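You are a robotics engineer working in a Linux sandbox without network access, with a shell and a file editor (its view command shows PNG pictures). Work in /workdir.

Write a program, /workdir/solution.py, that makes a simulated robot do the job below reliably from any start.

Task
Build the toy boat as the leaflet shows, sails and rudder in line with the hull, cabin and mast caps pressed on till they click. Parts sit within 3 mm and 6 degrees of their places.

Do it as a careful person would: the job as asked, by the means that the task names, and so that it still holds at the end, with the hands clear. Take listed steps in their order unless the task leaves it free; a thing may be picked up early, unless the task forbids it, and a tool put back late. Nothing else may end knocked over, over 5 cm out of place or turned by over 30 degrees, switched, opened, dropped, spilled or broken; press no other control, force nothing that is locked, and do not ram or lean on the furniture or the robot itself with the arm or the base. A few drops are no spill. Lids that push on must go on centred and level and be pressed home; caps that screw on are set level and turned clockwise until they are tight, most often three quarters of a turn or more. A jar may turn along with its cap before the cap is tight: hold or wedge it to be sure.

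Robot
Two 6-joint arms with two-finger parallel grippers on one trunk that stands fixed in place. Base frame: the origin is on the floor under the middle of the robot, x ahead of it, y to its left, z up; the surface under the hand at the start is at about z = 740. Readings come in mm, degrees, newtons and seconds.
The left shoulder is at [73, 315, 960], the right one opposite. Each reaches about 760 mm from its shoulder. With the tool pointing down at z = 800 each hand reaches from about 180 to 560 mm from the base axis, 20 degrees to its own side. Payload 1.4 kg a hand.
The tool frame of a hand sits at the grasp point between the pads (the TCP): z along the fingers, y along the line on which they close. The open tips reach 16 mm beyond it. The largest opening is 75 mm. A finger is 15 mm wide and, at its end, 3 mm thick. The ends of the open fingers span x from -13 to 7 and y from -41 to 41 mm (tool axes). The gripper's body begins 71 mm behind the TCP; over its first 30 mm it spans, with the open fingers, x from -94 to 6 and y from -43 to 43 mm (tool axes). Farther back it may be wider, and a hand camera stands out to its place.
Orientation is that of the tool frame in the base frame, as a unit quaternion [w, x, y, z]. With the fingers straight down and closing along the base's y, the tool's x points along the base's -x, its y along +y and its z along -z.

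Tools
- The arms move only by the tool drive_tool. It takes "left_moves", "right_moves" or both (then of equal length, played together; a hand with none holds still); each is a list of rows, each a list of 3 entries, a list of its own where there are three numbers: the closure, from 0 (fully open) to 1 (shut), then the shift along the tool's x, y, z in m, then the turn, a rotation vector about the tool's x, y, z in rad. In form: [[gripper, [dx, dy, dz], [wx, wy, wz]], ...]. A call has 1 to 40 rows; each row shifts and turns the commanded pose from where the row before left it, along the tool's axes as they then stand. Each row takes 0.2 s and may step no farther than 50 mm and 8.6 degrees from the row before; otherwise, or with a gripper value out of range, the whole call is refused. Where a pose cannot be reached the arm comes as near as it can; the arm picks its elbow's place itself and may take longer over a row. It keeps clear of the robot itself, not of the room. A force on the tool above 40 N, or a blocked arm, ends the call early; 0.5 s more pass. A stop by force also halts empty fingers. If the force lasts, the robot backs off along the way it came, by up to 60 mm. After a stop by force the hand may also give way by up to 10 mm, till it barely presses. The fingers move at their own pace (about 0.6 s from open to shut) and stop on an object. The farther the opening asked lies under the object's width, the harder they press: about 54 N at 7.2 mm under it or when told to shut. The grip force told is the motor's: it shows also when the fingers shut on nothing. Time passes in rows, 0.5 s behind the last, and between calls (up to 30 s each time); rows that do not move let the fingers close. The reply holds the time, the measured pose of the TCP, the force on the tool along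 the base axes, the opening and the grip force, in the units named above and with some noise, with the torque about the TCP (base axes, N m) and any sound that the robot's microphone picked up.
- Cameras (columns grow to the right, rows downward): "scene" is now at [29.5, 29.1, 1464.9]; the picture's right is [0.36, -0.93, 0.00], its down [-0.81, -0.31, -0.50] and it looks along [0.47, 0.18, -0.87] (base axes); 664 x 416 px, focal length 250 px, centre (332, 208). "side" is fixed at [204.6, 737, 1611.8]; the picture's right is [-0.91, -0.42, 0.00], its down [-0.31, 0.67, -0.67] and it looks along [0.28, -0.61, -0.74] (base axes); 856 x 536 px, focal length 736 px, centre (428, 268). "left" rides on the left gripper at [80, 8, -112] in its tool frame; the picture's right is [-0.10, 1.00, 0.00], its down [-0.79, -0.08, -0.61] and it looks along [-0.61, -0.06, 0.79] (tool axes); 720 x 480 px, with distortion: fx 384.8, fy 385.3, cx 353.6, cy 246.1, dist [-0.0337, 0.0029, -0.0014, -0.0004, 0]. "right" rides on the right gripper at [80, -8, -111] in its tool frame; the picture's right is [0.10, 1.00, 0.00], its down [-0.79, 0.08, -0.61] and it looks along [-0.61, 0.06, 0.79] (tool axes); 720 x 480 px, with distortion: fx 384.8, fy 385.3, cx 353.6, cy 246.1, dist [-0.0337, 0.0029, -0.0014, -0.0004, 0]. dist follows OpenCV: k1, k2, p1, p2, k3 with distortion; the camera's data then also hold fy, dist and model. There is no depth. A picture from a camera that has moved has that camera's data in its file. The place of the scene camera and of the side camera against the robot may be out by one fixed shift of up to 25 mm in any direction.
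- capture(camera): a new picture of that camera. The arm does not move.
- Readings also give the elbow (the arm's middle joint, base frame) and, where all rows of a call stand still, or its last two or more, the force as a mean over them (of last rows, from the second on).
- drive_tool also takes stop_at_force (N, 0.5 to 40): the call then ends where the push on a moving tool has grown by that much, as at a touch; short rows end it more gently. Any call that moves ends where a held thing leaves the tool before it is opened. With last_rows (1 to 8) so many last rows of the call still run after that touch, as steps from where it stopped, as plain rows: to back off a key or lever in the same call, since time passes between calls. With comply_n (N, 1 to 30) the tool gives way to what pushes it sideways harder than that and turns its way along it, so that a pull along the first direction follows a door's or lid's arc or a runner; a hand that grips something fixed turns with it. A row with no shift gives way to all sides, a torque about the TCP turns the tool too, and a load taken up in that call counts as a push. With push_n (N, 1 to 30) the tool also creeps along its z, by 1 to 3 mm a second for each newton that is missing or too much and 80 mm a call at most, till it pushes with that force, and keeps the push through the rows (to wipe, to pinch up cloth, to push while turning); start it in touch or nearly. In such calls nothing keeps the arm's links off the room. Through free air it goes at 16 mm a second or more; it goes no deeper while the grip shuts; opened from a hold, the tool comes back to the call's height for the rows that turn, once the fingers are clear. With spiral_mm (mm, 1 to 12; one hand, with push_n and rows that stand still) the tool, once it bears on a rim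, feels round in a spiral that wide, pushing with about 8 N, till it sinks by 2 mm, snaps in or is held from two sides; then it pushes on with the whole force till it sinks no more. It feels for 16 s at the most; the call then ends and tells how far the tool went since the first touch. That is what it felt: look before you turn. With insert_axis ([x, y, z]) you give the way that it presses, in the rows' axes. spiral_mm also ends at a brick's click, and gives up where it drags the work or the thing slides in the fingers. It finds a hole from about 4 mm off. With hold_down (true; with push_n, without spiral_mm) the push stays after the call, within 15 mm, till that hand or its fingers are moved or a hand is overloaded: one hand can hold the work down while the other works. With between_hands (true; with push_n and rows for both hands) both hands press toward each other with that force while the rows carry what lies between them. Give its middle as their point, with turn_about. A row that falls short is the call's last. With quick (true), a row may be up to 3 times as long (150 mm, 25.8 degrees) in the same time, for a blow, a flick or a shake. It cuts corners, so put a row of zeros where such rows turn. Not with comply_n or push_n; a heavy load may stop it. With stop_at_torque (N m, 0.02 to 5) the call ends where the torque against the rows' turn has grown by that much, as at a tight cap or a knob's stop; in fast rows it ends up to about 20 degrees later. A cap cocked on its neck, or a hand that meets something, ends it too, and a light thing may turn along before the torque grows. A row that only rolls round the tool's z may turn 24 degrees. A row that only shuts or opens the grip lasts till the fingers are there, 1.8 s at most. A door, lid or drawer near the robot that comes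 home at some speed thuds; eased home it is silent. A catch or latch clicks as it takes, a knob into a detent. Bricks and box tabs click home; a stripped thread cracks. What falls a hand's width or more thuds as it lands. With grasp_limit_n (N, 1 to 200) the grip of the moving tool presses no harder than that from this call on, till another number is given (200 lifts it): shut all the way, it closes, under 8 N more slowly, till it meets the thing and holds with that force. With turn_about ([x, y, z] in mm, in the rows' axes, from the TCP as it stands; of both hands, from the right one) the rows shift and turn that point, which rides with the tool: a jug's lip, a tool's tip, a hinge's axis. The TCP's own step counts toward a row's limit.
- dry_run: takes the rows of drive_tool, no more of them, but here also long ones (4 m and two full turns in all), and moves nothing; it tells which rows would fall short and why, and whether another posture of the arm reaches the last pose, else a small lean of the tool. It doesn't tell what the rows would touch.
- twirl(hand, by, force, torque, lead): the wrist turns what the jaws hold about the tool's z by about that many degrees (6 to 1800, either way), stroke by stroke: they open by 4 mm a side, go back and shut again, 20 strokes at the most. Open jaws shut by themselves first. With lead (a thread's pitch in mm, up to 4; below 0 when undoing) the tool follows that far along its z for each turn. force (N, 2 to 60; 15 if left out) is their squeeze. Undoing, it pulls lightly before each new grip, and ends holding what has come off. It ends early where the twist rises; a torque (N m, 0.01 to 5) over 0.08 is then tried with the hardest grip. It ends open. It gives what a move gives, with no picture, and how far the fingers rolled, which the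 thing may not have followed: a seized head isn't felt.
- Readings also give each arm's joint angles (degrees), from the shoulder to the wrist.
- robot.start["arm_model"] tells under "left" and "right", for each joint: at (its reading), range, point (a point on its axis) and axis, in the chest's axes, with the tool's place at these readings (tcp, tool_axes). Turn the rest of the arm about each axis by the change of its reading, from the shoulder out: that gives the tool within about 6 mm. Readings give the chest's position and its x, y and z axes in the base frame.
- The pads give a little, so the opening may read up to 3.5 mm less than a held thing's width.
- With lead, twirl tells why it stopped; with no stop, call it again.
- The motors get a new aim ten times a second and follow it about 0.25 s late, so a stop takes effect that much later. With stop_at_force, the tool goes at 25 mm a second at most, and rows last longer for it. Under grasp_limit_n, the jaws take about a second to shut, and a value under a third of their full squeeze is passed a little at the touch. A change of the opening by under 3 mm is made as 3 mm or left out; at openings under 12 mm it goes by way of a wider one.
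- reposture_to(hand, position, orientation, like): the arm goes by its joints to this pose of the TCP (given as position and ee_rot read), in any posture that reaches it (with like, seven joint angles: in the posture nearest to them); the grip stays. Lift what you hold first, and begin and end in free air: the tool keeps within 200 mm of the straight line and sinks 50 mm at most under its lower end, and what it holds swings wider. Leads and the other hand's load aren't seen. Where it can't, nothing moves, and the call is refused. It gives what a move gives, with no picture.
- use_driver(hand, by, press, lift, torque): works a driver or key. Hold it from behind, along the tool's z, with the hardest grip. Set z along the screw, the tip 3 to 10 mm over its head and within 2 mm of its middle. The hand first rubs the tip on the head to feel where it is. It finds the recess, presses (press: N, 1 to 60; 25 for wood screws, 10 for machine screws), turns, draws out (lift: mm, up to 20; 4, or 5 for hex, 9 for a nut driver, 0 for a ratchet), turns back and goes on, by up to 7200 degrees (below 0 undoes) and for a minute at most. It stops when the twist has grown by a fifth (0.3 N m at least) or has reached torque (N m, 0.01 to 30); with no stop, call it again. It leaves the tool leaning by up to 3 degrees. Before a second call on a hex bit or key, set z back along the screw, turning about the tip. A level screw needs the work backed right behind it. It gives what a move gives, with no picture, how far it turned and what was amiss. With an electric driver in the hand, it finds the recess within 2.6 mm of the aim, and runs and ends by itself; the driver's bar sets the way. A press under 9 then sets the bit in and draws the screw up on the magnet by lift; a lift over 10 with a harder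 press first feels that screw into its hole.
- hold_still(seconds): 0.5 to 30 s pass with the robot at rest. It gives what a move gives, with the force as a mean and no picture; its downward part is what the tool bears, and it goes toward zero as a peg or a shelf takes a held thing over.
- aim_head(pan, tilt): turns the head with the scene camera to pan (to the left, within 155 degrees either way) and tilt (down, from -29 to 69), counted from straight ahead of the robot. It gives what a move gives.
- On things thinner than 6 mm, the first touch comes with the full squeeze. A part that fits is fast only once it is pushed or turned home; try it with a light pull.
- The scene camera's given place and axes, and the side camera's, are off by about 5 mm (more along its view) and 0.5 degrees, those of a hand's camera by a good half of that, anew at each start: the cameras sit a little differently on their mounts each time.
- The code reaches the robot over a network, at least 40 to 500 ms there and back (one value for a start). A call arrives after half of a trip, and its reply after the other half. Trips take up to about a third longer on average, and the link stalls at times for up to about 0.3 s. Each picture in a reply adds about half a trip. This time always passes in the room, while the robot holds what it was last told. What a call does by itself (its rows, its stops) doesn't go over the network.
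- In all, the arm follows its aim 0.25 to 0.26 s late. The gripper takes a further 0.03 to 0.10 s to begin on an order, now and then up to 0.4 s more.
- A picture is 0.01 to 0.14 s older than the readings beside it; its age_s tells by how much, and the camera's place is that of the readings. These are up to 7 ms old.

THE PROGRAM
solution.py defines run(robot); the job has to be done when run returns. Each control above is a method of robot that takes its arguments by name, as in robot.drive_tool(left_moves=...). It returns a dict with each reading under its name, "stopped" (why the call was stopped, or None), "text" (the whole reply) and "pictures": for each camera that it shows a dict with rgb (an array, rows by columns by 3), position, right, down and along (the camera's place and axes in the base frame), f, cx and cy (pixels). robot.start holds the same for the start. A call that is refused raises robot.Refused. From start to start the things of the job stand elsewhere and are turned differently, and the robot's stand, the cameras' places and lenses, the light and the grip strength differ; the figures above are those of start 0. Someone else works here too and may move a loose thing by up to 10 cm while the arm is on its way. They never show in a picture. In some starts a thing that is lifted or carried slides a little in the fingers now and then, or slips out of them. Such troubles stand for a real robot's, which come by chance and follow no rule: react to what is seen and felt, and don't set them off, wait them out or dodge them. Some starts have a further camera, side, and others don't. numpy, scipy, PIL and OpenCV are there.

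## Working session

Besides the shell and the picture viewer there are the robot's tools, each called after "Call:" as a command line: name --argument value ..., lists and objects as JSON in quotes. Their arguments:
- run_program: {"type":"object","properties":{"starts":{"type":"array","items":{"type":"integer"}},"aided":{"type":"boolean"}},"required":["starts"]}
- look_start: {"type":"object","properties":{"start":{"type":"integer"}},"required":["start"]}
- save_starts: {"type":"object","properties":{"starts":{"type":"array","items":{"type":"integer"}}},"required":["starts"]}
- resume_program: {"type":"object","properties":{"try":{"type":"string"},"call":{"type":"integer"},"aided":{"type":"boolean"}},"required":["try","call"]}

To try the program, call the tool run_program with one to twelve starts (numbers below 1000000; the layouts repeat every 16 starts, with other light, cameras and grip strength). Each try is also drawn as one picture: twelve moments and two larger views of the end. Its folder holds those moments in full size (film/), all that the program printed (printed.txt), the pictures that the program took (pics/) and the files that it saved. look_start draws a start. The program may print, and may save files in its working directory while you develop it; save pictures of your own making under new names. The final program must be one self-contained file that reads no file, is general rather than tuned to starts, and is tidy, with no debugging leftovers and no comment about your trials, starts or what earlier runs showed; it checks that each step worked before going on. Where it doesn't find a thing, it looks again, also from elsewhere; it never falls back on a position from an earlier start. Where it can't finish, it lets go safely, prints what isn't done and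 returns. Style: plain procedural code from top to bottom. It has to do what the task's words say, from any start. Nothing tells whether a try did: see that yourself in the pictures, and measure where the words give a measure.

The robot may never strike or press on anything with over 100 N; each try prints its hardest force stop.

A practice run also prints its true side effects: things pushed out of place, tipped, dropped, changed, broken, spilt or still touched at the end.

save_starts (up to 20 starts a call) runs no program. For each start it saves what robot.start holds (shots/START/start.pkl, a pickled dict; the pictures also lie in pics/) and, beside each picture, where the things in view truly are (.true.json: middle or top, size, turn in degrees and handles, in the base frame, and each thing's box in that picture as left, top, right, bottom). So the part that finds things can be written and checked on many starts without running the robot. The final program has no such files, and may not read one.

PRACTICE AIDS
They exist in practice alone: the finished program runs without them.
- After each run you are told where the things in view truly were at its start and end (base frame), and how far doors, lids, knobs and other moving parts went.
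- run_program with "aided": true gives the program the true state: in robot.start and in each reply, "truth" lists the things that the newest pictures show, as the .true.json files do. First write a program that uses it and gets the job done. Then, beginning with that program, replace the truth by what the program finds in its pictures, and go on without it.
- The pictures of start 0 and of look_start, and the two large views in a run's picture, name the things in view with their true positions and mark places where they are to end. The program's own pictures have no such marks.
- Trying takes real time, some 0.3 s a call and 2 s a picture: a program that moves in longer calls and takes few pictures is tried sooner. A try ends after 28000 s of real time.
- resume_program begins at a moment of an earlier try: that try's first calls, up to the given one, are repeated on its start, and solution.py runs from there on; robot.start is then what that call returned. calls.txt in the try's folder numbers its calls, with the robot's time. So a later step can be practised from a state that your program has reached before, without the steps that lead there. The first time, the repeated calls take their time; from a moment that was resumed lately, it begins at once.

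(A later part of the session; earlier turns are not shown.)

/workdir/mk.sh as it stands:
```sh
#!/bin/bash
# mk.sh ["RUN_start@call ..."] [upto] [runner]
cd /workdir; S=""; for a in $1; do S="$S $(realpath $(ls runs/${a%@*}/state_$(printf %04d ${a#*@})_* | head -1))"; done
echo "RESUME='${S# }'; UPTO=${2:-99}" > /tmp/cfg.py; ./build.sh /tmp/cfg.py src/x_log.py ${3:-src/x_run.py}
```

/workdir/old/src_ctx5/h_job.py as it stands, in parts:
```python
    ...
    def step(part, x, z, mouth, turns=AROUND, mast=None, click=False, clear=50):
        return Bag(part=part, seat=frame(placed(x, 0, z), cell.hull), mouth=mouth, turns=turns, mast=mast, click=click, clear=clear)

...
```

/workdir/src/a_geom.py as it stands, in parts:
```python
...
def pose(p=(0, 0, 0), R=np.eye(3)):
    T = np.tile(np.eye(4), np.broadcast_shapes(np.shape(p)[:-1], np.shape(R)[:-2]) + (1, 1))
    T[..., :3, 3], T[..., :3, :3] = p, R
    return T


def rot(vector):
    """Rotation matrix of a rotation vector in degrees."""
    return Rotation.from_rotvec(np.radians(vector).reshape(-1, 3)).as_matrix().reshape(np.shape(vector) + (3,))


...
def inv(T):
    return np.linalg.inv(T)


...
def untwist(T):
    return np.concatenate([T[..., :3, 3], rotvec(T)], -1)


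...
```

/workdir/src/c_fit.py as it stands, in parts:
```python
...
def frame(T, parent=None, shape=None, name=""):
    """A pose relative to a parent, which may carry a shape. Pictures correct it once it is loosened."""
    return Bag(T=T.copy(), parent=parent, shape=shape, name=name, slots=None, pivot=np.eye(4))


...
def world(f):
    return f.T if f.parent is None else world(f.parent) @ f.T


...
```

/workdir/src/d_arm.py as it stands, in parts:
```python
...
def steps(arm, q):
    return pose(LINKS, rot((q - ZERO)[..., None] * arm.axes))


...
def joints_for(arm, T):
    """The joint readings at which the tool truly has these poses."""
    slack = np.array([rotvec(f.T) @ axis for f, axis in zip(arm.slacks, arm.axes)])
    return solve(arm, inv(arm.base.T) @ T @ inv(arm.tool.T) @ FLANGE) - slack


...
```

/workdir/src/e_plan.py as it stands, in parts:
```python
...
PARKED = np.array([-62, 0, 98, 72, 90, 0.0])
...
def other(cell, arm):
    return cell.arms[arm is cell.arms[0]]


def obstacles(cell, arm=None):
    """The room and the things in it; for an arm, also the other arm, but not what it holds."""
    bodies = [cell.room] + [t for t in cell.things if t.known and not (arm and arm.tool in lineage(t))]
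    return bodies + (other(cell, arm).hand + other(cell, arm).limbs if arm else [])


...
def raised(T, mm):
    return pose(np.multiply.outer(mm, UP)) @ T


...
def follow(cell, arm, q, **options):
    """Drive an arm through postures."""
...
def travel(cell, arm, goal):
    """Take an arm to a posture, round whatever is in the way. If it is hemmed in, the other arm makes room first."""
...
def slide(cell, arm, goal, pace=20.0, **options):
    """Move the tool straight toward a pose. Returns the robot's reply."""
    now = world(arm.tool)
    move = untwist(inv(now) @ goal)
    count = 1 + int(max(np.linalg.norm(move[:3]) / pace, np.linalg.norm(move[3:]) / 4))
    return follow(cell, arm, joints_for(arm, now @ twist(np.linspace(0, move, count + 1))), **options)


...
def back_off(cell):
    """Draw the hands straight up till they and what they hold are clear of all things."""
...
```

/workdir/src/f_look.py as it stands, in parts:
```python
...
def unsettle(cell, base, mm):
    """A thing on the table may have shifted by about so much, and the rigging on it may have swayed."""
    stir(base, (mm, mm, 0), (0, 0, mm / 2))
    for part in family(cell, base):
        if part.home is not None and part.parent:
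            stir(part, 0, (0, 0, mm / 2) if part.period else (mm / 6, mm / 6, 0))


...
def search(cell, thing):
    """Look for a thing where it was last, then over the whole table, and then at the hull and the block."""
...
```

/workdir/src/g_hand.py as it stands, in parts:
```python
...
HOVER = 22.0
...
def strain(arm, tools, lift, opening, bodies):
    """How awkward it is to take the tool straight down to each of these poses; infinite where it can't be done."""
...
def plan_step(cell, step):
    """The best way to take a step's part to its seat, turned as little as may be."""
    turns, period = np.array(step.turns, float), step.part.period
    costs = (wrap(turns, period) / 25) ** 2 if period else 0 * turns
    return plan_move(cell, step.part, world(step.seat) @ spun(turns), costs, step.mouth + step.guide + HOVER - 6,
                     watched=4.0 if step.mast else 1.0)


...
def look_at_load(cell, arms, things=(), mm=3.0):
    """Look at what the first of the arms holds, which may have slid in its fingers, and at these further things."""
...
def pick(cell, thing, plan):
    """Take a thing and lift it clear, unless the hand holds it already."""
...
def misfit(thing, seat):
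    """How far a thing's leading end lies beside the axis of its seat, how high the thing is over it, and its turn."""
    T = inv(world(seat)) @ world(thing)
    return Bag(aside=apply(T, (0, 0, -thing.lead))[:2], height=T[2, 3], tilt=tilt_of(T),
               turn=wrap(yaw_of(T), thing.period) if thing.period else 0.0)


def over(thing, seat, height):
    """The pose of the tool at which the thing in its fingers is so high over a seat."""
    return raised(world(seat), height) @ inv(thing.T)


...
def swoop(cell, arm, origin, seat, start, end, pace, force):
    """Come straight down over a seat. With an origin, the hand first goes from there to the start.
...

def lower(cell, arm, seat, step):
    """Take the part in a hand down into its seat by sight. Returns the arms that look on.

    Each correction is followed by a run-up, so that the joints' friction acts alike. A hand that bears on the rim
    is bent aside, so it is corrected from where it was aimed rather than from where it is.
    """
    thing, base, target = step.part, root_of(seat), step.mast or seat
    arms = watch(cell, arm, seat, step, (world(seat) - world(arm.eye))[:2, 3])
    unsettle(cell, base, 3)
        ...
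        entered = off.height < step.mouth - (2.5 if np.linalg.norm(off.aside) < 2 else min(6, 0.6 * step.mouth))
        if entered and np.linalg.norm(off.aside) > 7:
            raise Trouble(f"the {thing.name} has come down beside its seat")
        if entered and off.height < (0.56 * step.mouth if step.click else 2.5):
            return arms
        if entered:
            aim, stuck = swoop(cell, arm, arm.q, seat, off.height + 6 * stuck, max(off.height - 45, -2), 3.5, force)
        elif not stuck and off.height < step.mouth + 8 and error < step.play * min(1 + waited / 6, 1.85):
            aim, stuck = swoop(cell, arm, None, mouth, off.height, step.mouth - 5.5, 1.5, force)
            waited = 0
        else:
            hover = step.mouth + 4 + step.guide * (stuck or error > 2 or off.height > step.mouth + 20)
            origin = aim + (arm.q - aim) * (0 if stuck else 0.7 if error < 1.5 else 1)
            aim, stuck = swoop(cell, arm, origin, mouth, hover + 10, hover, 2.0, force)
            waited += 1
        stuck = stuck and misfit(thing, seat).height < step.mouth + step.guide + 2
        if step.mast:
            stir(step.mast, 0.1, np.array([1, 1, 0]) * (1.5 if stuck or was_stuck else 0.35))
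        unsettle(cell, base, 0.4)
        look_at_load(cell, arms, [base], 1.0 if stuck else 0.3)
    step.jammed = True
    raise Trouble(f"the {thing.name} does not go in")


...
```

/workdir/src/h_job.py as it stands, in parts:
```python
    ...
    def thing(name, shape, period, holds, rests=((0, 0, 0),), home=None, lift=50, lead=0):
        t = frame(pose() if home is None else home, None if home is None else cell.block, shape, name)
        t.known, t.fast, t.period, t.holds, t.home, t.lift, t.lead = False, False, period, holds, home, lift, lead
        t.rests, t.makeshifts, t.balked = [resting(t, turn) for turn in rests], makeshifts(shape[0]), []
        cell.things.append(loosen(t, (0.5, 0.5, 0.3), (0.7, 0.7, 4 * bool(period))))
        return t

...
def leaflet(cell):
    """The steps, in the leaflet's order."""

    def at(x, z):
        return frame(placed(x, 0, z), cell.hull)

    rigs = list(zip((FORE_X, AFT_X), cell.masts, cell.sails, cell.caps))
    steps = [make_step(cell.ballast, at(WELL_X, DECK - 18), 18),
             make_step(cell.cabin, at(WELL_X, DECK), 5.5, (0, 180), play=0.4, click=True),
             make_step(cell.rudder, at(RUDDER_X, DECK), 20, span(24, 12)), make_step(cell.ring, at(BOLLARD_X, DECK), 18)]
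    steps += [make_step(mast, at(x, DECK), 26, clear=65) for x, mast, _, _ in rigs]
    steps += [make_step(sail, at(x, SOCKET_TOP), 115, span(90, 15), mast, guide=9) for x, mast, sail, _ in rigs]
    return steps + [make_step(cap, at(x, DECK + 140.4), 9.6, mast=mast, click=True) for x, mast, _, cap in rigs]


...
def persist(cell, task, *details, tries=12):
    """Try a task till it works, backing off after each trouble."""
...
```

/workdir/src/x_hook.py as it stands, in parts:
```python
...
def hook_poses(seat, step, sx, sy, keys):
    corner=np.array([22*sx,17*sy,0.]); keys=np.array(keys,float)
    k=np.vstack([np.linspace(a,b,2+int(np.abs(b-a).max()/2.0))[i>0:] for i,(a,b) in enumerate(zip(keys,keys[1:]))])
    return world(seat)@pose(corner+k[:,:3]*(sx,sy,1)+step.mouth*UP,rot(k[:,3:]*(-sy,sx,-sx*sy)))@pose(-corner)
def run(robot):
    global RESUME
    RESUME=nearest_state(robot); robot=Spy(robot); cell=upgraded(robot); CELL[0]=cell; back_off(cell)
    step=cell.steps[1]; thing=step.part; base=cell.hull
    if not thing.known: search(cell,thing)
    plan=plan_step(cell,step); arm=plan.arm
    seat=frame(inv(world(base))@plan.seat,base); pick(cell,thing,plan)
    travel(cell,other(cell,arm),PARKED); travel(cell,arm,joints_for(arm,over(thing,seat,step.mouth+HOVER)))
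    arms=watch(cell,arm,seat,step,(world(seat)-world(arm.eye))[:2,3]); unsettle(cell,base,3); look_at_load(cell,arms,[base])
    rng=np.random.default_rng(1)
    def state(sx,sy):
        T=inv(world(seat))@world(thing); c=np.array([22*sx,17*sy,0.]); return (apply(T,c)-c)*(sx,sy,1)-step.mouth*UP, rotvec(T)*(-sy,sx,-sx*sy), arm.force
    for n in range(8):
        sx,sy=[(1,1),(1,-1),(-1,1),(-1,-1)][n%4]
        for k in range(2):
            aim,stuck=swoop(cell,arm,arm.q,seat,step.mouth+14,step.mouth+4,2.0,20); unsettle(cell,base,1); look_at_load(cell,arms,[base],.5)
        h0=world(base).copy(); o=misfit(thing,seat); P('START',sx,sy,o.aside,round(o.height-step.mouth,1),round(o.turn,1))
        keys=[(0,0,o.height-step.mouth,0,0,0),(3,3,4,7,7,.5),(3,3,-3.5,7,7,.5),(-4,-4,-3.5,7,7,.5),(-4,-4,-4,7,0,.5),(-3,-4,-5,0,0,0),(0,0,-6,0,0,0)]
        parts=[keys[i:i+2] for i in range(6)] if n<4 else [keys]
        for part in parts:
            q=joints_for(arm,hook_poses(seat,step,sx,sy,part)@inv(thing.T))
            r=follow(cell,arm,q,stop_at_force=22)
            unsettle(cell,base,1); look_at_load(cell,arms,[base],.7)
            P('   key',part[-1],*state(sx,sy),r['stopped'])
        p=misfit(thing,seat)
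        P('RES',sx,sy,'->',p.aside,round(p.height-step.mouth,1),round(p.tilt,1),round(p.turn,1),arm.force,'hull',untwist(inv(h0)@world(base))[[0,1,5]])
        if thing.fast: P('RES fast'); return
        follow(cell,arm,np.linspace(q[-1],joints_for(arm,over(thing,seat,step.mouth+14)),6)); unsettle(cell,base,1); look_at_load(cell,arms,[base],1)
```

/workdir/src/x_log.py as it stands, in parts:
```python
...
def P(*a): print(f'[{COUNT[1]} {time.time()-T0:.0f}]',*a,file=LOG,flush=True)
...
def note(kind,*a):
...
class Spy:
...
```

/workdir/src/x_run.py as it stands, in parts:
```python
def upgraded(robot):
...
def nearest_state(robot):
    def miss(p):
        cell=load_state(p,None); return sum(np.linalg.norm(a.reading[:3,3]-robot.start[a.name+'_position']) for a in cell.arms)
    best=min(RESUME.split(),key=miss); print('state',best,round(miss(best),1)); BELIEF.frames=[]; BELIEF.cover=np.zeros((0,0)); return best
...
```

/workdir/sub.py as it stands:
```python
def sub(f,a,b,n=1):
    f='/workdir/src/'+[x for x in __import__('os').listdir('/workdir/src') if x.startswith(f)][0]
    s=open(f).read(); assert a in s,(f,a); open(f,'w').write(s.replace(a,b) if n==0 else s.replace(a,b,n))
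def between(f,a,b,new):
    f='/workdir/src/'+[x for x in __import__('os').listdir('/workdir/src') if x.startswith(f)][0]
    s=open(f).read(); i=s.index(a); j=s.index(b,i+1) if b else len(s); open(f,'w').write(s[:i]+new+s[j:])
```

Call:
resume_program --try "053_start506" --call 391 --aided true

```text
start 506: the program ran to its end; ended at 618 s after 181 calls; force stops 0; side effects: boat cabin is still touched; picture: runs/054_start506/film.png
truly, at the start (base frame, mm): boat hull middle [410.0, 215.0, 773.0], turned 28.0 degrees; ballast weight middle [610.0, 259.0, 756.0], turned 40.0 degrees; life ring middle [608.0, 53.0, 747.0], turned 141.0 degrees; rudder middle [545.0, 462.0, 769.0], turned 119.0 degrees; mast middle [401.0, 517.0, 827.0], turned -61.0 degrees; white sail middle [455.0, 522.0, 831.0], turned -61.0 degrees; mast middle [430.0, 465.0, 827.0], turned -61.0 degrees; red sail middle [499.0, 546.0, 831.0], turned -61.0 degrees; boat cabin middle [647.0, -60.0, 751.0], turned -38.0 degrees; mast cap middle [428.0, 42.0, 750.0], turned -128.0 degrees; mast cap middle [446.0, -28.0, 750.0], turned 62.0 degrees; rigging block middle [464.0, 501.0, 777.0], turned -61.0 degrees
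truly, at the end (base frame, mm): boat hull middle [306.0, 70.0, 773.0], turned -91.0 degrees; ballast weight middle [306.0, 49.0, 778.0], turned -19.0 degrees; life ring middle [608.0, 53.0, 747.0], turned 141.0 degrees; rudder middle [545.0, 462.0, 769.0], turned 119.0 degrees; mast middle [401.0, 517.0, 827.0], turned -61.0 degrees; white sail middle [455.0, 522.0, 831.0], turned -61.0 degrees; mast middle [430.0, 465.0, 827.0], turned -61.0 degrees; red sail middle [499.0, 546.0, 831.0], turned -61.0 degrees; boat cabin middle [307.0, 50.0, 810.0], turned -91.0 degrees; mast cap middle [428.0, 42.0, 750.0], turned -128.0 degrees; mast cap middle [446.0, -28.0, 750.0], turned 62.0 degrees; rigging block middle [464.0, 501.0, 777.0], turned -61.0 degrees; leaflet middle [809.0, -1.0, 873.0], turned -89.0 degrees
state /workdir/runs/053_start506/state_0391_trouble.pkl 0.9
```

```bash
cd /workdir && grep "START\|key\|RES\|says" runs/054_start506/log.txt | cut -c1-170
```

```text
[408 323] START 1 1 [ 0.6 -0.1] 6.5 0.2
[411 326]    key (3, 3, 4, 7, 7, 0.5) [4.7 3.7 2. ] [7.2 6.7 0.3] [-1.4 -2.7  0.6] None
[414 329]    key (3, 3, -3.5, 7, 7, 0.5) [ 4.4  3.3 -3.4] [7.1 6.9 0.4] [ 0.5 -0.1  0.4] None
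[417 332]    key (-4, -4, -3.5, 7, 7, 0.5) [ 1.7  1.3 -4.8] [6.3 6.2 0.4] [-2.6  1.2  3.1] None
[420 336]    key (-4, -4, -4, 7, 0, 0.5) [ 2.1  1.1 -2.5] [5.4 2.6 0.7] [-1.3  1.6  9.7] None
[423 339]    key (-3, -4, -5, 0, 0, 0) [ 1.5  1.4 -0.2] [-1.3  2.7  0.1] [-5.7 -5.9 15. ] None
[426 343]    key (0, 0, -6, 0, 0, 0) [ 1.5  1.5 -0.3] [-1.2  3.   0. ] [-3.8 -8.2 17.3] None
[426 343] RES 1 1 -> [1.5 1.5] 0.5 3.2 -0.0 [-3.8 -8.2 17.3] hull [ 0.3  0.  -0. ]
[437 355] START 1 -1 [-1.   0.1] 4.4 -0.3
[440 358]    key (3, 3, 4, 7, 7, 0.5) [3.8 3.6 4.4] [6.8 6.4 0.5] [-3.5 -4.   0. ] None
[443 361]    key (3, 3, -3.5, 7, 7, 0.5) [ 3.4  3.9 -2.6] [7.  6.7 0.5] [-1.   0.5  1.1] None
[446 364]    key (-4, -4, -3.5, 7, 7, 0.5) [-1.  -0.  -4.4] [6.6 6.2 0.6] [ 2.3  3.9 -1. ] None
[449 368]    key (-4, -4, -4, 7, 0, 0.5) [-0.5 -0.7 -3.7] [ 6.6 -0.8  0.5] [2.8 2.1 1.3] None
[452 372]    key (-3, -4, -5, 0, 0, 0) [-0.2 -0.5 -3.4] [-0.2 -1.2  0.3] [2.7 0.6 4.9] None
[455 375]    key (0, 0, -6, 0, 0, 0) [-0.3 -0.2 -4. ] [ 0.3 -0.6  0.1] [-2.8 -4.5  7.3] None
[455 375] RES 1 -1 -> [-0.3  0.1] -4.2 0.7 0.1 [-2.8 -4.5  7.3] hull [-0.  -0.1 -0. ]
[466 386] START -1 1 [ 1.9 -2.7] 5.2 0.0
[469 389]    key (3, 3, 4, 7, 7, 0.5) [2.2 2.2 0.7] [6.7 6.9 0.2] [ 3.3  2.4 -1.8] None
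[472 392]    key (3, 3, -3.5, 7, 7, 0.5) [ 0.8  1.2 -4.3] [6.9 7.  0.2] [ 0.3 -1.   4.8] None
[475 396]    key (-4, -4, -3.5, 7, 7, 0.5) [-0.5  0.4 -4.5] [ 6.2  3.7 -0.5] [-4.2 -5.5  6.5] None
[478 400]    key (-4, -4, -4, 7, 0, 0.5) [-0.1 -0.1 -2.9] [ 6.1 -3.  -0. ] [-2.9 -6.7  8.7] None
[481 404]    key (-3, -4, -5, 0, 0, 0) [ 0.2  0.1 -2.8] [-0.8 -3.2 -0.4] [-3.9 -6.   7. ] None
[484 407]    key (0, 0, -6, 0, 0, 0) [ 0.2  0.2 -3.3] [-0.1 -2.4 -0.5] [ 0.9 -1.9 10. ] None
[484 407] RES -1 1 -> [-0.3  0. ] -4.2 2.4 -0.5 [ 0.9 -1.9 10. ] hull [-1.8  1.1  0.2]
[495 420] START -1 -1 [-0.6 -0.5] 2.9 0.1
[498 424]    key (3, 3, 4, 7, 7, 0.5) [2.9 4.1 3.6] [6.9 6.8 0.5] [-0.6 -1.3  0.8] None
[501 427]    key (3, 3, -3.5, 7, 7, 0.5) [ 3.3  3.8 -4.6] [7.1 6.8 0.5] [-2.3 -1.7  0.8] None
[504 431]    key (-4, -4, -3.5, 7, 7, 0.5) [ 0.   1.7 -4.3] [6.6 5.1 0.2] [ 1.  -1.9  3.2] None
[507 435]    key (-4, -4, -4, 7, 0, 0.5) [ 0.2  1.7 -3.3] [ 6.7 -1.4  0.2] [-0.4 -4.2  5.6] None
[510 440]    key (-3, -4, -5, 0, 0, 0) [-1.1  1.9 -0.2] [ 0.3 -0.8 -0. ] [ 1.8 -6.6 14.1] None
[513 443]    key (0, 0, -6, 0, 0, 0) [-1.1  2.  -0.5] [ 0.8 -0.8 -0. ] [-5.9 -7.3 15.7] None
[513 443] RES -1 -1 -> [ 1.1 -2. ] -0.5 1.2 0.0 [-5.9 -7.3 15.7] hull [-1.3 -0.6 -0.3]
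[524 456] START 1 1 [ 0.2 -0.1] 5.6 0.2
[527 466]    key (0, 0, -6, 0, 0, 0) [ 2.1  0.5 -4.4] [-0.6  5.8 -0.2] [-4.4 -6.1 11.1] None
[527 466] RES 1 1 -> [2.2 0.4] -2.3 5.8 0.2 [-4.4 -6.1 11.1] hull [ 0.2  0.1 -0. ]
[538 481] START 1 -1 [-1.4 -0.1] 2.3 -0.1
[541 489]    key (0, 0, -6, 0, 0, 0) [ 0.3  0.1 -4.5] [0.7 0.1 0.3] [-3.  -3.5  3. ] None
[541 489] RES 1 -1 -> [ 0.2 -0.3] -4.2 0.7 0.3 [-3.  -3.5  3. ] hull [ 1.6 -0.6 -0.5]
[552 503] START -1 1 [ 0.3 -0.5] 2.7 -0.2
[555 511]    key (0, 0, -6, 0, 0, 0) [-0.1 -0.8 -2. ] [ 0.3  2.3 -0.4] [ 2.9 -2.1  6.2] None
[555 511] RES -1 1 -> [-0. -1.] -1.0 2.4 -0.4 [ 2.9 -2.1  6.2] hull [-0.8  0.2  0.3]
[566 524] START -1 -1 [ 0.3 -0.5] 3.0 0.1
[569 532]    key (0, 0, -6, 0, 0, 0) [-0.7  0.4 -4.1] [ 0.  -0.1 -0.5] [-1.5 -1.9  2.3] None
[569 532] RES -1 -1 -> [ 0.6 -0.2] -4.1 0.1 0.5 [-1.5 -1.9  2.3] hull [-1.1 -0.5 -0.4]
```

```bash
cd /workdir && python - <<'E'
s=open('src/x_hook.py').read()
a=s.index("    for n in range(8):"); b=s.index("        p=misfit(thing,seat)")
s=s[:a]+'''    for n in range(32):
        sx,sy=[(1,1),(1,-1),(-1,1),(-1,-1)][n%4]; v=(n//4)%2
        for k in range(2):
            aim,stuck=swoop(cell,arm,arm.q,seat,step.mouth+14,step.mouth+4,2.0,20); unsettle(cell,base,1); look_at_load(cell,arms,[base],.5)
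        h0=world(base).copy(); o=misfit(thing,seat)
        d,pre,t=[(-2.2,-6,7),(-2.2,-8,10)][v]
        keys=[(*(o.aside*(sx,sy)),o.height-step.mouth,0,0,0),(2.5,2.5,5,t,t,.5),(2.5,2.5,d,t,t,.5),(pre,pre,d,t,t,.5),(pre,pre,d-.5,t,0,.5),(pre/2,pre,-4.5,0,0,0),(0,0,-6,0,0,0)]
        q=joints_for(arm,hook_poses(seat,step,sx,sy,keys)@inv(thing.T))
        r=follow(cell,arm,q,stop_at_force=22)
        unsettle(cell,base,1.5); look_at_load(cell,arms,[base],.7)
'''+s[b:].replace("P('RES',sx,sy,","P('RES',v,sx,sy,o.aside,round(o.height-step.mouth,1),")
open('src/x_hook.py','w').write(s)
E
./mk.sh "053_start506@391" 1 src/x_hook.py
```

```text
(no output)
```

Call:
resume_program --try "053_start506" --call 391 --aided true

```text
start 506: the program ran to its end; ended at 1010 s after 457 calls; force stops 0; side effects: boat cabin is still touched; picture: runs/055_start506/film.png
truly, at the start (base frame, mm): boat hull middle [410.0, 215.0, 773.0], turned 28.0 degrees; ballast weight middle [610.0, 259.0, 756.0], turned 40.0 degrees; life ring middle [608.0, 53.0, 747.0], turned 141.0 degrees; rudder middle [545.0, 462.0, 769.0], turned 119.0 degrees; mast middle [401.0, 517.0, 827.0], turned -61.0 degrees; white sail middle [455.0, 522.0, 831.0], turned -61.0 degrees; mast middle [430.0, 465.0, 827.0], turned -61.0 degrees; red sail middle [499.0, 546.0, 831.0], turned -61.0 degrees; boat cabin middle [647.0, -60.0, 751.0], turned -38.0 degrees; mast cap middle [428.0, 42.0, 750.0], turned -128.0 degrees; mast cap middle [446.0, -28.0, 750.0], turned 62.0 degrees; rigging block middle [464.0, 501.0, 777.0], turned -61.0 degrees
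truly, at the end (base frame, mm): boat hull middle [316.0, 109.0, 773.0], turned -104.0 degrees; ballast weight middle [311.0, 89.0, 778.0], turned -32.0 degrees; life ring middle [608.0, 53.0, 747.0], turned 141.0 degrees; rudder middle [545.0, 462.0, 769.0], turned 119.0 degrees; mast middle [401.0, 517.0, 827.0], turned -61.0 degrees; white sail middle [455.0, 522.0, 831.0], turned -61.0 degrees; mast middle [430.0, 465.0, 827.0], turned -61.0 degrees; red sail middle [499.0, 546.0, 831.0], turned -61.0 degrees; boat cabin middle [313.0, 88.0, 810.0], turned -104.0 degrees; mast cap middle [428.0, 42.0, 750.0], turned -128.0 degrees; mast cap middle [446.0, -28.0, 750.0], turned 62.0 degrees; rigging block middle [464.0, 501.0, 777.0], turned -61.0 degrees; leaflet middle [809.0, -1.0, 873.0], turned -89.0 degrees
state /workdir/runs/053_start506/state_0391_trouble.pkl 1.0
```

```bash
cd /workdir && grep "RES\|says" runs/055_start506/log.txt | cut -c1-170
```

```text
[411 32] RES 0 1 1 [0.5 0.6] 5.8 -> [-0.3 -0.2] -4.1 0.7 0.5 [-0.1 -0.1  7.3] hull [ 1.   0.1 -0.2]
[425 51] RES 0 1 -1 [-1.2  0.2] 4.2 -> [-0.3  0.2] -4.0 0.2 0.3 [-3.  -4.1  7. ] hull [ 0.5  0.  -0.4]
[439 71] RES 0 -1 1 [-0.5 -0.6] 2.5 -> [-0.4 -0.1] -4.1 0.1 -0.1 [0.9 0.2 9.7] hull [-0.6  0.2 -0.1]
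[453 92] RES 0 -1 -1 [0.4 0.1] 3.4 -> [-0.1 -0.1] -3.9 0.2 0.4 [-2.1 -2.3  3.5] hull [-1.1 -1.  -0.8]
[467 113] RES 1 1 1 [-0.9 -0. ] 3.3 -> [-0.5  0.1] -4.0 0.2 -0.4 [ 1.3 -2.2  7. ] hull [1.9 1.2 0.2]
[481 135] RES 1 1 -1 [0.  1.7] 3.8 -> [-0.2 -0. ] -4.0 0.5 0.6 [-3.9 -4.2  5.5] hull [ 1.  -0.4 -0.4]
[495 155] RES 1 -1 1 [-0.3 -0.3] 3.2 -> [-0.1 -0.3] -4.0 1.7 0.4 [1.2 1.3 5. ] hull [-3.1  2.3 -0.5]
[509 178] RES 1 -1 -1 [-0.3  0.5] 4.4 -> [-0.7 -0.1] -3.6 1.1 1.5 [-3.6 -1.9  1.6] hull [-4.1 -2.2 -1.3]
[523 198] RES 0 1 1 [ 0.5 -0.1] 4.7 -> [-0.4  0.1] -4.2 2.2 -0.3 [ 0.4 -3.1  7.8] hull [ 0.3 -0.1  0. ]
[537 219] RES 0 1 -1 [-0.2 -0.3] 4.4 -> [-0.2  0.2] -4.0 0.4 0.6 [-2.5 -3.8  6.4] hull [ 0.8 -0.5 -0.2]
[551 242] RES 0 -1 1 [-0.1 -0.2] 3.1 -> [-0.2  0.1] -4.2 0.6 -0.2 [2.2 0.5 6.5] hull [-2.6  1.2  0.1]
[565 263] RES 0 -1 -1 [-0.3  0.8] 3.3 -> [0.1 0. ] -4.2 0.4 0.6 [0.6 0.2 6.7] hull [-1.4 -1.3 -0.8]
[579 285] RES 1 1 1 [-0.6  0.1] 2.8 -> [-0.2 -0.1] -4.2 0.6 -0.1 [ 2.6 -1.   6.4] hull [1.3 1.  0.3]
[593 308] RES 1 1 -1 [0.5 0.3] 2.4 -> [-3.   1.7] -0.6 0.7 0.2 [-4.9 -8.5 14.1] hull [ 0.3 -0.2 -0.2]
[607 331] RES 1 -1 1 [-0.7  0.4] 4.3 -> [ 0.2 -0.3] -3.4 2.5 0.7 [2.9 2.4 2. ] hull [-7.   3.3 -0.5]
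[621 354] RES 1 -1 -1 [-0.1 -1.2] 3.1 -> [ 0.1 -0.1] -3.9 0.8 1.8 [-2.6  1.   2.5] hull [-4.2 -3.2 -1.4]
[635 378] RES 0 1 1 [-0.2  0.1] 3.2 -> [ 0.4 -0.3] -4.3 0.5 0.3 [-0.9 -3.6  9.6] hull [ 0.7  0.3 -0.2]
[649 400] RES 0 1 -1 [1.1 0.1] 3.4 -> [0.5 0.2] -4.4 0.1 0.4 [-4.  -6.3  8.5] hull [ 1.8 -0.6 -0.6]
[663 422] RES 0 -1 1 [ 0.1 -0.1] 1.9 -> [ 0.2 -1. ] -0.7 1.5 -1.0 [ 2.3 -0.9  5.2] hull [-4.   2.4  0.6]
[677 443] RES 0 -1 -1 [ 0.1 -0.3] 4.1 -> [ 0.5 -0.2] -4.0 0.6 1.5 [-2.3 -1.3  2.9] hull [-3.2 -2.1 -1.3]
[691 466] RES 1 1 1 [1.1 0.1] 3.3 -> [ 0.2 -0.3] -4.3 0.2 -0.1 [ 1.4 -3.3  9.6] hull [2.2 1.1 0.6]
[705 489] RES 1 1 -1 [-0.5  0.1] 2.7 -> [ 0.6 -0. ] -4.4 0.4 0.8 [-3.9 -6.6  9.2] hull [ 1.9 -1.5 -0.8]
[719 515] RES 1 -1 1 [-0.4 -0.8] 4.6 -> [ 0.1 -0.1] -4.0 1.1 0.2 [2.3 2.6 1.4] hull [-6.1  2.3  0.2]
[733 537] RES 1 -1 -1 [ 0.4 -0.1] 4.9 -> [ 0.9 -0.3] -4.1 0.8 1.4 [-3.8 -2.   2.9] hull [-4.5 -2.7 -1.5]
[747 557] RES 0 1 1 [0.1 0.7] 3.9 -> [ 1.  -0.3] -4.4 0.5 0.5 [-0.2 -4.3  7.4] hull [ 1.   0.3 -0.3]
[761 576] RES 0 1 -1 [-0.2 -0.4] 3.3 -> [ 0.7 -0.1] -4.3 0.1 0.1 [-3.3 -5.7  5.8] hull [ 0.3 -0.  -0.8]
[775 597] RES 0 -1 1 [-0.3 -0.8] 5.0 -> [ 0.6 -0.5] -4.2 0.6 0.4 [2.9 3.  0.9] hull [-4.   0.9  0.1]
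[789 618] RES 0 -1 -1 [0.3 0.9] 3.4 -> [ 1.  -0.1] -4.2 0.6 1.2 [-0.1  0.   2.2] hull [-3.5 -2.  -1.5]
[803 640] RES 1 1 1 [0.9 0.2] 3.7 -> [ 0.9 -0.4] -4.4 0.1 0.2 [ 0.4 -4.3  6.8] hull [ 1.   1.2 -0. ]
[817 660] RES 1 1 -1 [0.4 0.2] 4.1 -> [ 1.  -0.4] -4.2 0.7 0.6 [-1.8 -3.7  8.1] hull [ 1.   0.2 -0.9]
[831 681] RES 1 -1 1 [ 0.9 -1.1] 4.4 -> [ 0.2 -1.8] 0.1 1.8 -0.4 [2.6 1.6 2.6] hull [-8.2  3.1  0.5]
[845 703] RES 1 -1 -1 [-0.9 -0.3] 5.4 -> [ 0.4 -0.5] -3.7 0.7 1.0 [-0.5  2.1 -1.7] hull [-5.  -2.4 -0.8]
```

```bash
cd /workdir && python - <<'E'
from sub import *
sub('g_','''def lower(cell, arm, seat, step):''','''def hook(cell, arm, seat, step):
    """Tip the cabin so that a corner dips in beside its ledge, draw that up against the ledge and lay the cabin flat.

    Its walls thus find their place by touch, which is finer than sight. Returns what swoop does.
    """
    # the corner's shift outward and its height over the ledge; the tilt across and along the hull, and the turn
    keys = np.array([(0, 0, 4, 0, 0, 0), (2.5, 2.5, 5, 7, 7, 0.5), (2.5, 2.5, -2.2, 7, 7, 0.5), (-6, -6, -2.2, 7, 7, 0.5),
                     (-6, -6, -2.7, 7, 0, 0.5), (-3, -6, -4.5, 0, 0, 0), (0, 0, -6, 0, 0, 0)])
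    keys = np.vstack([np.linspace(a, b, 2 + int(np.abs(b - a).max() / 2))[1:] for a, b in zip(keys, keys[1:])])
    paths = np.array([world(seat) @ pose((22 * x, 17 * y, step.mouth) + keys[:, :3] * (x, y, 1), rot(keys[:, 3:] * (-y, x, -x * y)))
                      @ pose((-22 * x, -17 * y, 0)) @ inv(arm.held.T) for x in (1, -1) for y in (1, -1)])
    dipped = paths[:, 7]
    cost = np.minimum(strain(arm, dipped, 5, arm.opening, obstacles(cell, arm)), 50) + 30 * dipped[:, 2, 2]
    note("hook", cost)
    q = np.vstack([arm.q, joints_for(arm, paths[cost.argmin()])])
    stopped = follow(cell, arm, q, stop_at_force=22)["stopped"]
    return q[-1], bool(stopped) or misfit(arm.held, seat).height > 3


def lower(cell, arm, seat, step):''')
sub('g_','''            aim, stuck = swoop(cell, arm, None, mouth, off.height, step.mouth - 5.5, 1.5, force)
            waited = 0''','''            aim, stuck = (hook(cell, arm, seat, step) if thing is cell.cabin else
                          swoop(cell, arm, None, mouth, off.height, step.mouth - 5.5, 1.5, force))
            waited = 0''')
sub('g_','''        unsettle(cell, base, 0.4)
        look_at_load(cell, arms, [base], 1.0 if stuck else 0.3)''','''        unsettle(cell, base, 1.5 if thing is cell.cabin and not waited else 0.4)
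        look_at_load(cell, arms, [base], 1.0 if stuck else 0.3)''')
sub('h_','(0, 180), play=0.4, click=True)','(0, 180), play=1.2, click=True)')
E
grep -n -A12 "^def obstacles\|^def unsettle" src/*.py | cut -c1-170
cat > src/x_hook.py <<'E'
exec(open('/workdir/src/x_run.py').read().split('def run(robot)')[0])
def run(robot):
    global RESUME
    RESUME=nearest_state(robot); robot=Spy(robot); cell=upgraded(robot); CELL[0]=cell; back_off(cell)
    step=cell.steps[1]; thing=step.part; base=cell.hull
    if not thing.known: search(cell,thing)
    plan=plan_step(cell,step); arm=plan.arm
    seat=frame(inv(world(base))@plan.seat,base); pick(cell,thing,plan)
    travel(cell,other(cell,arm),PARKED); travel(cell,arm,joints_for(arm,over(thing,seat,step.mouth+HOVER)))
    for n in range(8):
        h0=world(base).copy(); c=COUNT[1]
        try: lower(cell,arm,seat,step)
        except Trouble as t: P('RES trouble',t)
        p=misfit(thing,seat)
        P('RES',COUNT[1]-c,p.aside,round(p.height-step.mouth,1),round(p.tilt,1),round(p.turn,1),arm.force,'hull',untwist(inv(h0)@world(base))[[0,1,5]])
        if thing.fast: P('RES fast'); return
        slide(cell,arm,raised(world(arm.tool),28),pace=5)
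E
./mk.sh "053_start506@89" 1 src/x_hook.py
```

```text
src/e_plan.py:60:def obstacles(cell, arm=None):
src/e_plan.py-61-    """The room and the things in it; for an arm, also the other arm, but not what it holds."""
src/e_plan.py-62-    bodies = [cell.room] + [t for t in cell.things if t.known and not (arm and arm.tool in lineage(t))]
src/e_plan.py-63-    return bodies + (other(cell, arm).hand + other(cell, arm).limbs if arm else [])
src/e_plan.py-64-
src/e_plan.py-65-
src/e_plan.py-66-def ghost(arm, tool):
src/e_plan.py-67-    """The bodies of an arm as they would stand with the tool at this pose."""
src/e_plan.py-68-    poses = chain(arm, joints_for(arm, tool))
src/e_plan.py-69-    shapes = (6, PALM + CAMERA + arm.fingers[0].shape + arm.fingers[1].shape), (3, WRIST), (2, FOREARM), (1, UPPER_ARM)
src/e_plan.py-70-    return [frame(poses[link], None, shape, "limb") for link, shape in shapes]
src/e_plan.py-71-
src/e_plan.py-72-
--
src/f_look.py:37:def unsettle(cell, base, mm):
src/f_look.py-38-    """A thing on the table may have shifted by about so much, and the rigging on it may have swayed."""
src/f_look.py-39-    stir(base, (mm, mm, 0), (0, 0, mm / 2))
src/f_look.py-40-    for part in family(cell, base):
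src/f_look.py-41-        if part.home is not None and part.parent:
src/f_look.py-42-            stir(part, 0, (0, 0, mm / 2) if part.period else (mm / 6, mm / 6, 0))
src/f_look.py-43-
src/f_look.py-44-
src/f_look.py-45-def in_sight(cell, view):
src/f_look.py-46-    """All that may show in a picture."""
src/f_look.py-47-    arms = view.arms or [body for arm in cell.arms for body in arm.hand + arm.limbs * (view.eye is not arm.eye)]
src/f_look.py-48-    return [t for t in cell.things if t.known] + arms
src/f_look.py-49-
```

Call:
resume_program --try "053_start506" --call 89 --aided true

```text
start 506: the program crashed; ended at 138 s after 13 calls; force stops 0; side effects: none; picture: runs/056_start506/film.png
truly, at the start (base frame, mm): boat hull middle [410.0, 215.0, 773.0], turned 28.0 degrees; ballast weight middle [610.0, 259.0, 756.0], turned 40.0 degrees; life ring middle [608.0, 53.0, 747.0], turned 141.0 degrees; rudder middle [545.0, 462.0, 769.0], turned 119.0 degrees; mast middle [401.0, 517.0, 827.0], turned -61.0 degrees; white sail middle [455.0, 522.0, 831.0], turned -61.0 degrees; mast middle [430.0, 465.0, 827.0], turned -61.0 degrees; red sail middle [499.0, 546.0, 831.0], turned -61.0 degrees; boat cabin middle [647.0, -60.0, 751.0], turned -38.0 degrees; mast cap middle [428.0, 42.0, 750.0], turned -128.0 degrees; mast cap middle [446.0, -28.0, 750.0], turned 62.0 degrees; rigging block middle [464.0, 501.0, 777.0], turned -61.0 degrees
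truly, at the end (base frame, mm): boat hull middle [304.0, 61.0, 773.0], turned -90.0 degrees; ballast weight middle [305.0, 40.0, 779.0], turned -18.0 degrees; life ring middle [608.0, 53.0, 747.0], turned 141.0 degrees; rudder middle [545.0, 462.0, 769.0], turned 119.0 degrees; mast middle [401.0, 517.0, 827.0], turned -61.0 degrees; white sail middle [455.0, 522.0, 831.0], turned -61.0 degrees; mast middle [430.0, 465.0, 827.0], turned -61.0 degrees; red sail middle [499.0, 546.0, 831.0], turned -61.0 degrees; boat cabin middle [647.0, -60.0, 751.0], turned -38.0 degrees; mast cap middle [428.0, 42.0, 750.0], turned -128.0 degrees; mast cap middle [446.0, -28.0, 750.0], turned 62.0 degrees; leaflet middle [809.0, -1.0, 873.0], turned -89.0 degrees
state /workdir/runs/053_start506/state_0089_ballast.pkl 1.0
Traceback (most recent call last):
  File "solution.py", line 2137, in run
    seat=frame(inv(world(base))@plan.seat,base); pick(cell,thing,plan)
                                                 ~~~~^^^^^^^^^^^^^^^^^
  File "solution.py", line 1510, in pick
    grasp(cell, thing, plan)
    ~~~~~^^^^^^^^^^^^^^^^^^^
  File "solution.py", line 1467, in grasp
    lines = look(cell, [arm], [base])
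  File "solution.py", line 1157, in look
    return study(cell, [snap(cell, arm) for arm in arms], things)
  File "solution.py", line 1147, in study
    raise Trouble(f"the {thing.name} is not where it was")
<run_path>.Trouble: the cabin is not where it was
```

```bash
cd /workdir && grep "RES\|says\|hook\| off \|in hand" runs/056_start506/log.txt | cut -c1-120 | head -90
```

```text
(no output)
```

```bash
cd /workdir && cut -c1-150 runs/056_start506/log.txt; sed -n '/^def study/,/^def look(/p' src/f_look.py; python - <<'E'
s=open('/workdir/src/x_hook.py').read()
s=s.replace('''    if not thing.known: search(cell,thing)
    plan=plan_step(cell,step); arm=plan.arm
    seat=frame(inv(world(base))@plan.seat,base); pick(cell,thing,plan)
''','''    def get(cell):
        if not thing.known: search(cell,thing)
        plan=plan_step(cell,step); seat=frame(inv(world(base))@plan.seat,base); pick(cell,thing,plan); return plan.arm,seat
    arm,seat=persist(cell,get)
''')
open('/workdir/src/x_hook.py','w').write(s)
E
./mk.sh "053_start506@89" 1 src/x_hook.py
```

```text
[90 69]   truth mast [430. 465. 827.] -61.0 0
[90 69]   truth mast cap [446. -28. 750.] 62.0 0
[93 72] travel left 2 [29.7 76.3 35.4 20.  83.2 -4.3] [-0.   0.8 -2.6  2.3 -0.2 -0.2]
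[95 73] travel left 2 [29.7 76.3 35.4 20.  83.2 -4.3] [ 0.  -0.5  2.5 -1.9 -0.1  0.3]
[98 75] look v001 cabin 170/0.96
[102 77] look v002 cabin 0/0.00
[102 77] look v003 cabin 24/0.16
def study(cell, views, things):
    """Fit things on the table or in a hand, and find anew those that have moved. Returns the outlines."""
    memory, amiss = remember(), []
    for mm in (0, 4):  # the second time with allowance for a jump in the joints' play
        for view in views:
            stir(view.eye.parent, mm, mm / 4)
            for thing in (thing for thing in amiss if not thing.parent):
                shift_roughly(view, thing, in_sight(cell, view), 13)
        lines = match(cell, views, things)
        amiss = [thing for thing in things if (belied_once if thing.parent else belied)(lines, thing)]
        swayed = [mast for mast in cell.masts if mast.parent is cell.hull and belied_once(lines, family(cell, mast)[-1])]
        if not amiss + swayed:
            return lines
        recall(memory)
        if all(thing.parent for thing in amiss):
            break
    for mast in swayed:
        mast.T = placed(*mast.T[:3, 3], yaw_of(mast.T))
        loosen(mast, 0.3, (2.2, 2.2, 0))
    for thing in amiss:
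        was = thing.T
        if thing.parent:
            regain(cell, views, thing)
            continue
        if not any(seek(cell, view, thing, was[:2, 3] + [[-130], [130]], thing.rests) for view in views):
            raise Trouble(f"the {thing.name} is not where it was")
        turn = yaw_of(inv(was) @ thing.T)
        if upright(was) and upright(thing.T):
            thing.T = thing.T @ spun(wrap(turn, thing.period or 0.01) - turn)
        if apart(thing.T, was) > 16:
            raise Trouble(f"the {thing.name} has been moved")
    return match(cell, views, things)


def look(cell, arms, things):
```

Call:
resume_program --try "053_start506" --call 89 --aided true

```text
start 506: the program ran to its end; ended at 955 s after 785 calls; force stops 0; side effects: boat cabin is still touched; picture: runs/057_start506/film.png
truly, at the start (base frame, mm): boat hull middle [410.0, 215.0, 773.0], turned 28.0 degrees; ballast weight middle [610.0, 259.0, 756.0], turned 40.0 degrees; life ring middle [608.0, 53.0, 747.0], turned 141.0 degrees; rudder middle [545.0, 462.0, 769.0], turned 119.0 degrees; mast middle [401.0, 517.0, 827.0], turned -61.0 degrees; white sail middle [455.0, 522.0, 831.0], turned -61.0 degrees; mast middle [430.0, 465.0, 827.0], turned -61.0 degrees; red sail middle [499.0, 546.0, 831.0], turned -61.0 degrees; boat cabin middle [647.0, -60.0, 751.0], turned -38.0 degrees; mast cap middle [428.0, 42.0, 750.0], turned -128.0 degrees; mast cap middle [446.0, -28.0, 750.0], turned 62.0 degrees; rigging block middle [464.0, 501.0, 777.0], turned -61.0 degrees
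truly, at the end (base frame, mm): boat hull middle [296.0, 122.0, 773.0], turned -84.0 degrees; ballast weight middle [298.0, 103.0, 778.0], turned -3.0 degrees; life ring middle [608.0, 53.0, 747.0], turned 141.0 degrees; rudder middle [545.0, 462.0, 769.0], turned 119.0 degrees; mast middle [401.0, 517.0, 827.0], turned -61.0 degrees; white sail middle [455.0, 522.0, 831.0], turned -61.0 degrees; mast middle [430.0, 465.0, 827.0], turned -61.0 degrees; red sail middle [499.0, 546.0, 831.0], turned -61.0 degrees; boat cabin middle [299.0, 105.0, 833.0], turned -84.0 degrees; mast cap middle [428.0, 42.0, 750.0], turned -128.0 degrees; mast cap middle [446.0, -28.0, 750.0], turned 62.0 degrees; leaflet middle [809.0, -1.0, 873.0], turned -89.0 degrees; rigging block middle [464.0, 501.0, 777.0], turned -61.0 degrees
state /workdir/runs/053_start506/state_0089_ballast.pkl 1.1
```

```bash
cd /workdir && grep "RES\|says\|hook\| off \|in hand\|TROU" runs/057_start506/log.txt | cut -c1-120 | head -90
```

```text
[105 14] in hand [-1.9  0.2  1.1] 51.8 0.1
[112 29] in hand [-3.9  0.   3.7] 52.1 0.1
[112 29] off [-0.6 -2.2] 23.2 0.7 0.3 False [0.5 0.4 0.2]
[116 34] off [-1.2  0.6] 3.8 0.2 -0.2 False [0.4 0.3 0.2]
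[116 34] hook [ 34.8  34.8 -20.1 -20.3]
[119 46] off [-2.8 -0.1] -2.6 5.8 -0.8 False [0.6 0.4 0.2]
[123 53] off [ 2.2 -1.8] 0.5 1.8 0.4 False [0.5 0.4 0.2]
[125 56]   says stopped in row 6 (left hand): the force on the tool changed by as much as was asked; the commanded pose 
[127 59] off [-0.2 -1.8] 4.6 0.7 0.6 False [0.4 0.3 0.2]
[131 64] off [-0.3  0.5] 6.4 0.1 -0.5 False [0.4 0.3 0.2]
[131 64] hook [ 38.6  38.5 -16.6 -17. ]
[132 69]   says stopped in row 18 (left hand): the force on the tool changed by as much as was asked; the commanded pose
[134 71] off [0.3 0.8] 1.6 6.0 -0.3 True [0.5 0.3 0.2]
[138 77] off [5.4 0.8] 11.9 6.3 -0.1 False [0.5 0.3 0.2]
[140 80]   says stopped in row 6 (left hand): the force on the tool changed by as much as was asked; the commanded pose 
[142 82] off [ 0.8 -2.6] 4.4 0.7 0.8 False [0.5 0.3 0.2]
[144 86]   says stopped in row 6 (left hand): the force on the tool changed by as much as was asked; the commanded pose 
[146 88] off [ 0.2 -2.1] 4.8 0.7 0.1 False [0.4 0.3 0.2]
[148 92]   says stopped in row 6 (left hand): the force on the tool changed by as much as was asked; the commanded pose 
[150 94] off [-0.4  1. ] 5.7 0.1 0.1 False [0.4 0.3 0.2]
[150 94] hook [ 38.5  38.4 -16.7 -17.1]
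[151 99]   says stopped in row 18 (left hand): the force on the tool changed by as much as was asked; the commanded pose
[153 101] off [5.7 2.2] 2.9 6.1 -0.5 False [0.4 0.3 0.2]
[157 106] off [-1.1  1.4] 6.0 0.1 -0.4 False [0.4 0.3 0.2]
[161 111] off [ 0.6 -2.9] 4.7 0.5 0.9 False [0.4 0.3 0.2]
[163 115]   says stopped in row 6 (left hand): the force on the tool changed by as much as was asked; the commanded pose
[165 117] off [0.7 0.2] 4.3 0.5 0.3 False [0.4 0.3 0.2]
[165 117] hook [ 38.5  38.4 -16.7 -17.1]
[166 122]   says stopped in row 18 (left hand): the force on the tool changed by as much as was asked; the commanded pos
[168 124] off [5.1 0.9] 2.1 5.8 -0.5 True [0.5 0.3 0.2]
[172 129] off [4.6 1.6] 11.9 6.0 -0.8 False [0.5 0.2 0.2]
[176 134] off [-1.9 -0.5] 5.5 0.2 -0.2 False [0.4 0.3 0.2]
[180 139] off [0.3 0.6] 4.6 0.5 0.2 False [0.4 0.3 0.2]
[180 139] hook [ 38.5  38.4 -16.8 -17.2]
[181 144]   says stopped in row 18 (left hand): the force on the tool changed by as much as was asked; the commanded pos
[183 146] off [0.3 0.4] 1.6 5.7 -0.5 True [0.5 0.3 0.2]
[187 152] off [ 4.2 -0.1] 12.6 6.1 -0.7 False [0.5 0.2 0.2]
[191 157] off [-0.  -2.5] 5.2 0.0 1.1 False [0.4 0.3 0.2]
[193 161]   says stopped in row 6 (left hand): the force on the tool changed by as much as was asked; the commanded pose
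[195 163] off [ 0.9 -0.7] 4.2 0.6 0.7 False [0.4 0.3 0.2]
[195 163] hook [ 38.5  38.4 -16.8 -17.2]
[196 168]   says stopped in row 18 (left hand): the force on the tool changed by as much as was asked; the commanded pos
[198 170] off [5.  3.4] 2.3 5.8 -1.2 True [0.6 0.3 0.2]
[202 174] off [4.4 3. ] 11.6 5.7 -1.8 False [0.5 0.2 0.2]
[206 179] off [-0.3  1.1] 5.0 0.5 0.1 False [0.4 0.3 0.2]
[206 179] hook [ 38.4  38.3 -16.9 -17.2]
[207 184]   says stopped in row 19 (left hand): the force on the tool changed by as much as was asked; the commanded pos
[209 186] off [ 2.3 -2.7] 2.3 5.2 0.6 False [0.5 0.3 0.2]
[213 190] off [-0.3  0.4] 5.8 0.7 0.1 False [0.5 0.3 0.2]
[213 190] hook [ 38.4  38.3 -16.9 -17.2]
[214 196]   says stopped in row 18 (left hand): the force on the tool changed by as much as was asked; the commanded pos
[216 198] off [0.5 0.8] 1.7 5.4 -0.7 True [0.6 0.3 0.2]
[220 203] off [ 6.  -0.1] 10.3 5.5 -0.4 False [0.5 0.2 0.2]
[224 208] RES trouble the cabin does not go in
[224 208] RES 117 [0.3 2. ] 5.6 0.5 -0.0 [-0.7  1.2  2.8] hull [-17.7   2.5   3. ]
[230 214] in hand [-1.1 -0.2  0.9] 60.4 -0.4
[230 214] off [1.7 1.1] 31.8 0.2 -0.2 False [0.8 0.3 0.2]
[234 219] off [-0.6  0.5] 5.2 0.3 -0.1 False [0.6 0.2 0.2]
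[234 219] hook [ 38.5  38.4 -16.7 -17.1]
[235 225]   says stopped in row 19 (left hand): the force on the tool changed by as much as was asked; the commanded pos
[237 227] off [ 3.2 -3.6] 2.5 6.1 1.9 True [0.8 0.2 0.2]
[241 231] off [ 7.5 -3.5] 12.7 6.2 1.3 False [0.7 0.2 0.2]
[243 235]   says stopped in row 6 (left hand): the force on the tool changed by as much as was asked; the commanded pose
[245 237] off [-0.7 -1.9] 7.4 0.6 0.8 False [0.6 0.2 0.2]
[247 241]   says stopped in row 6 (left hand): the force on the tool changed by as much as was asked; the commanded pose
[249 243] off [ 0.5 -0.1] 5.2 0.2 0.3 False [0.6 0.2 0.2]
[249 243] hook [ 38.5  38.4 -16.7 -17.1]
[250 248]   says stopped in row 19 (left hand): the force on the tool changed by as much as was asked; the commanded pos
[252 250] off [6.2 1.3] 2.7 6.4 0.0 False [0.6 0.2 0.2]
[256 255] off [-0.9  0.8] 5.3 0.4 -0.1 False [0.6 0.2 0.2]
[256 255] hook [ 38.5  38.4 -16.8 -17.1]
[257 262]   says stopped in row 19 (left hand): the force on the tool changed by as much as was asked; the commanded pos
[259 264] off [ 2.7 -0.2] 1.4 5.2 0.2 True [0.8 0.2 0.2]
[263 269] off [7.  1.9] 10.1 6.1 -0.5 False [0.6 0.2 0.2]
[267 274] off [-0.  -0.1] 5.0 0.3 0.1 False [0.6 0.2 0.2]
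[267 274] hook [ 38.3  38.2 -17.  -17.3]
[268 279]   says stopped in row 19 (left hand): the force on the tool changed by as much as was asked; the commanded pos
[270 280] off [ 3.1 -2.4] 1.3 5.8 0.8 True [0.8 0.2 0.2]
[274 286] off [ 5.9 -0.5] 11.5 6.2 0.2 False [0.6 0.2 0.2]
[278 291] off [-1.3 -0.9] 5.5 0.3 0.3 False [0.6 0.2 0.2]
[282 296] off [-0.6 -0.5] 4.2 0.2 -0.1 False [0.6 0.2 0.2]
[282 296] hook [ 38.4  38.3 -16.9 -17.2]
[283 301]   says stopped in row 18 (left hand): the force on the tool changed by as much as was asked; the commanded pos
[285 303] off [2.5 1.5] 1.6 6.0 -0.5 True [0.7 0.2 0.2]
[289 308] off [6.2 0.4] 10.5 6.2 -0.3 False [0.6 0.2 0.2]
[293 312] off [-0.6  1.1] 5.3 0.3 -0.0 False [0.6 0.2 0.2]
[293 312] hook [ 38.4  38.3 -16.9 -17.2]
[294 317]   says stopped in row 19 (left hand): the force on the tool changed by as much as was asked; the commanded pos
[296 319] off [ 2.3 -1.4] 1.1 5.4 0.1 True [0.8 0.2 0.2]
[300 323] off [ 6.3 -0.4] 10.4 5.9 0.2 False [0.6 0.2 0.2]
```

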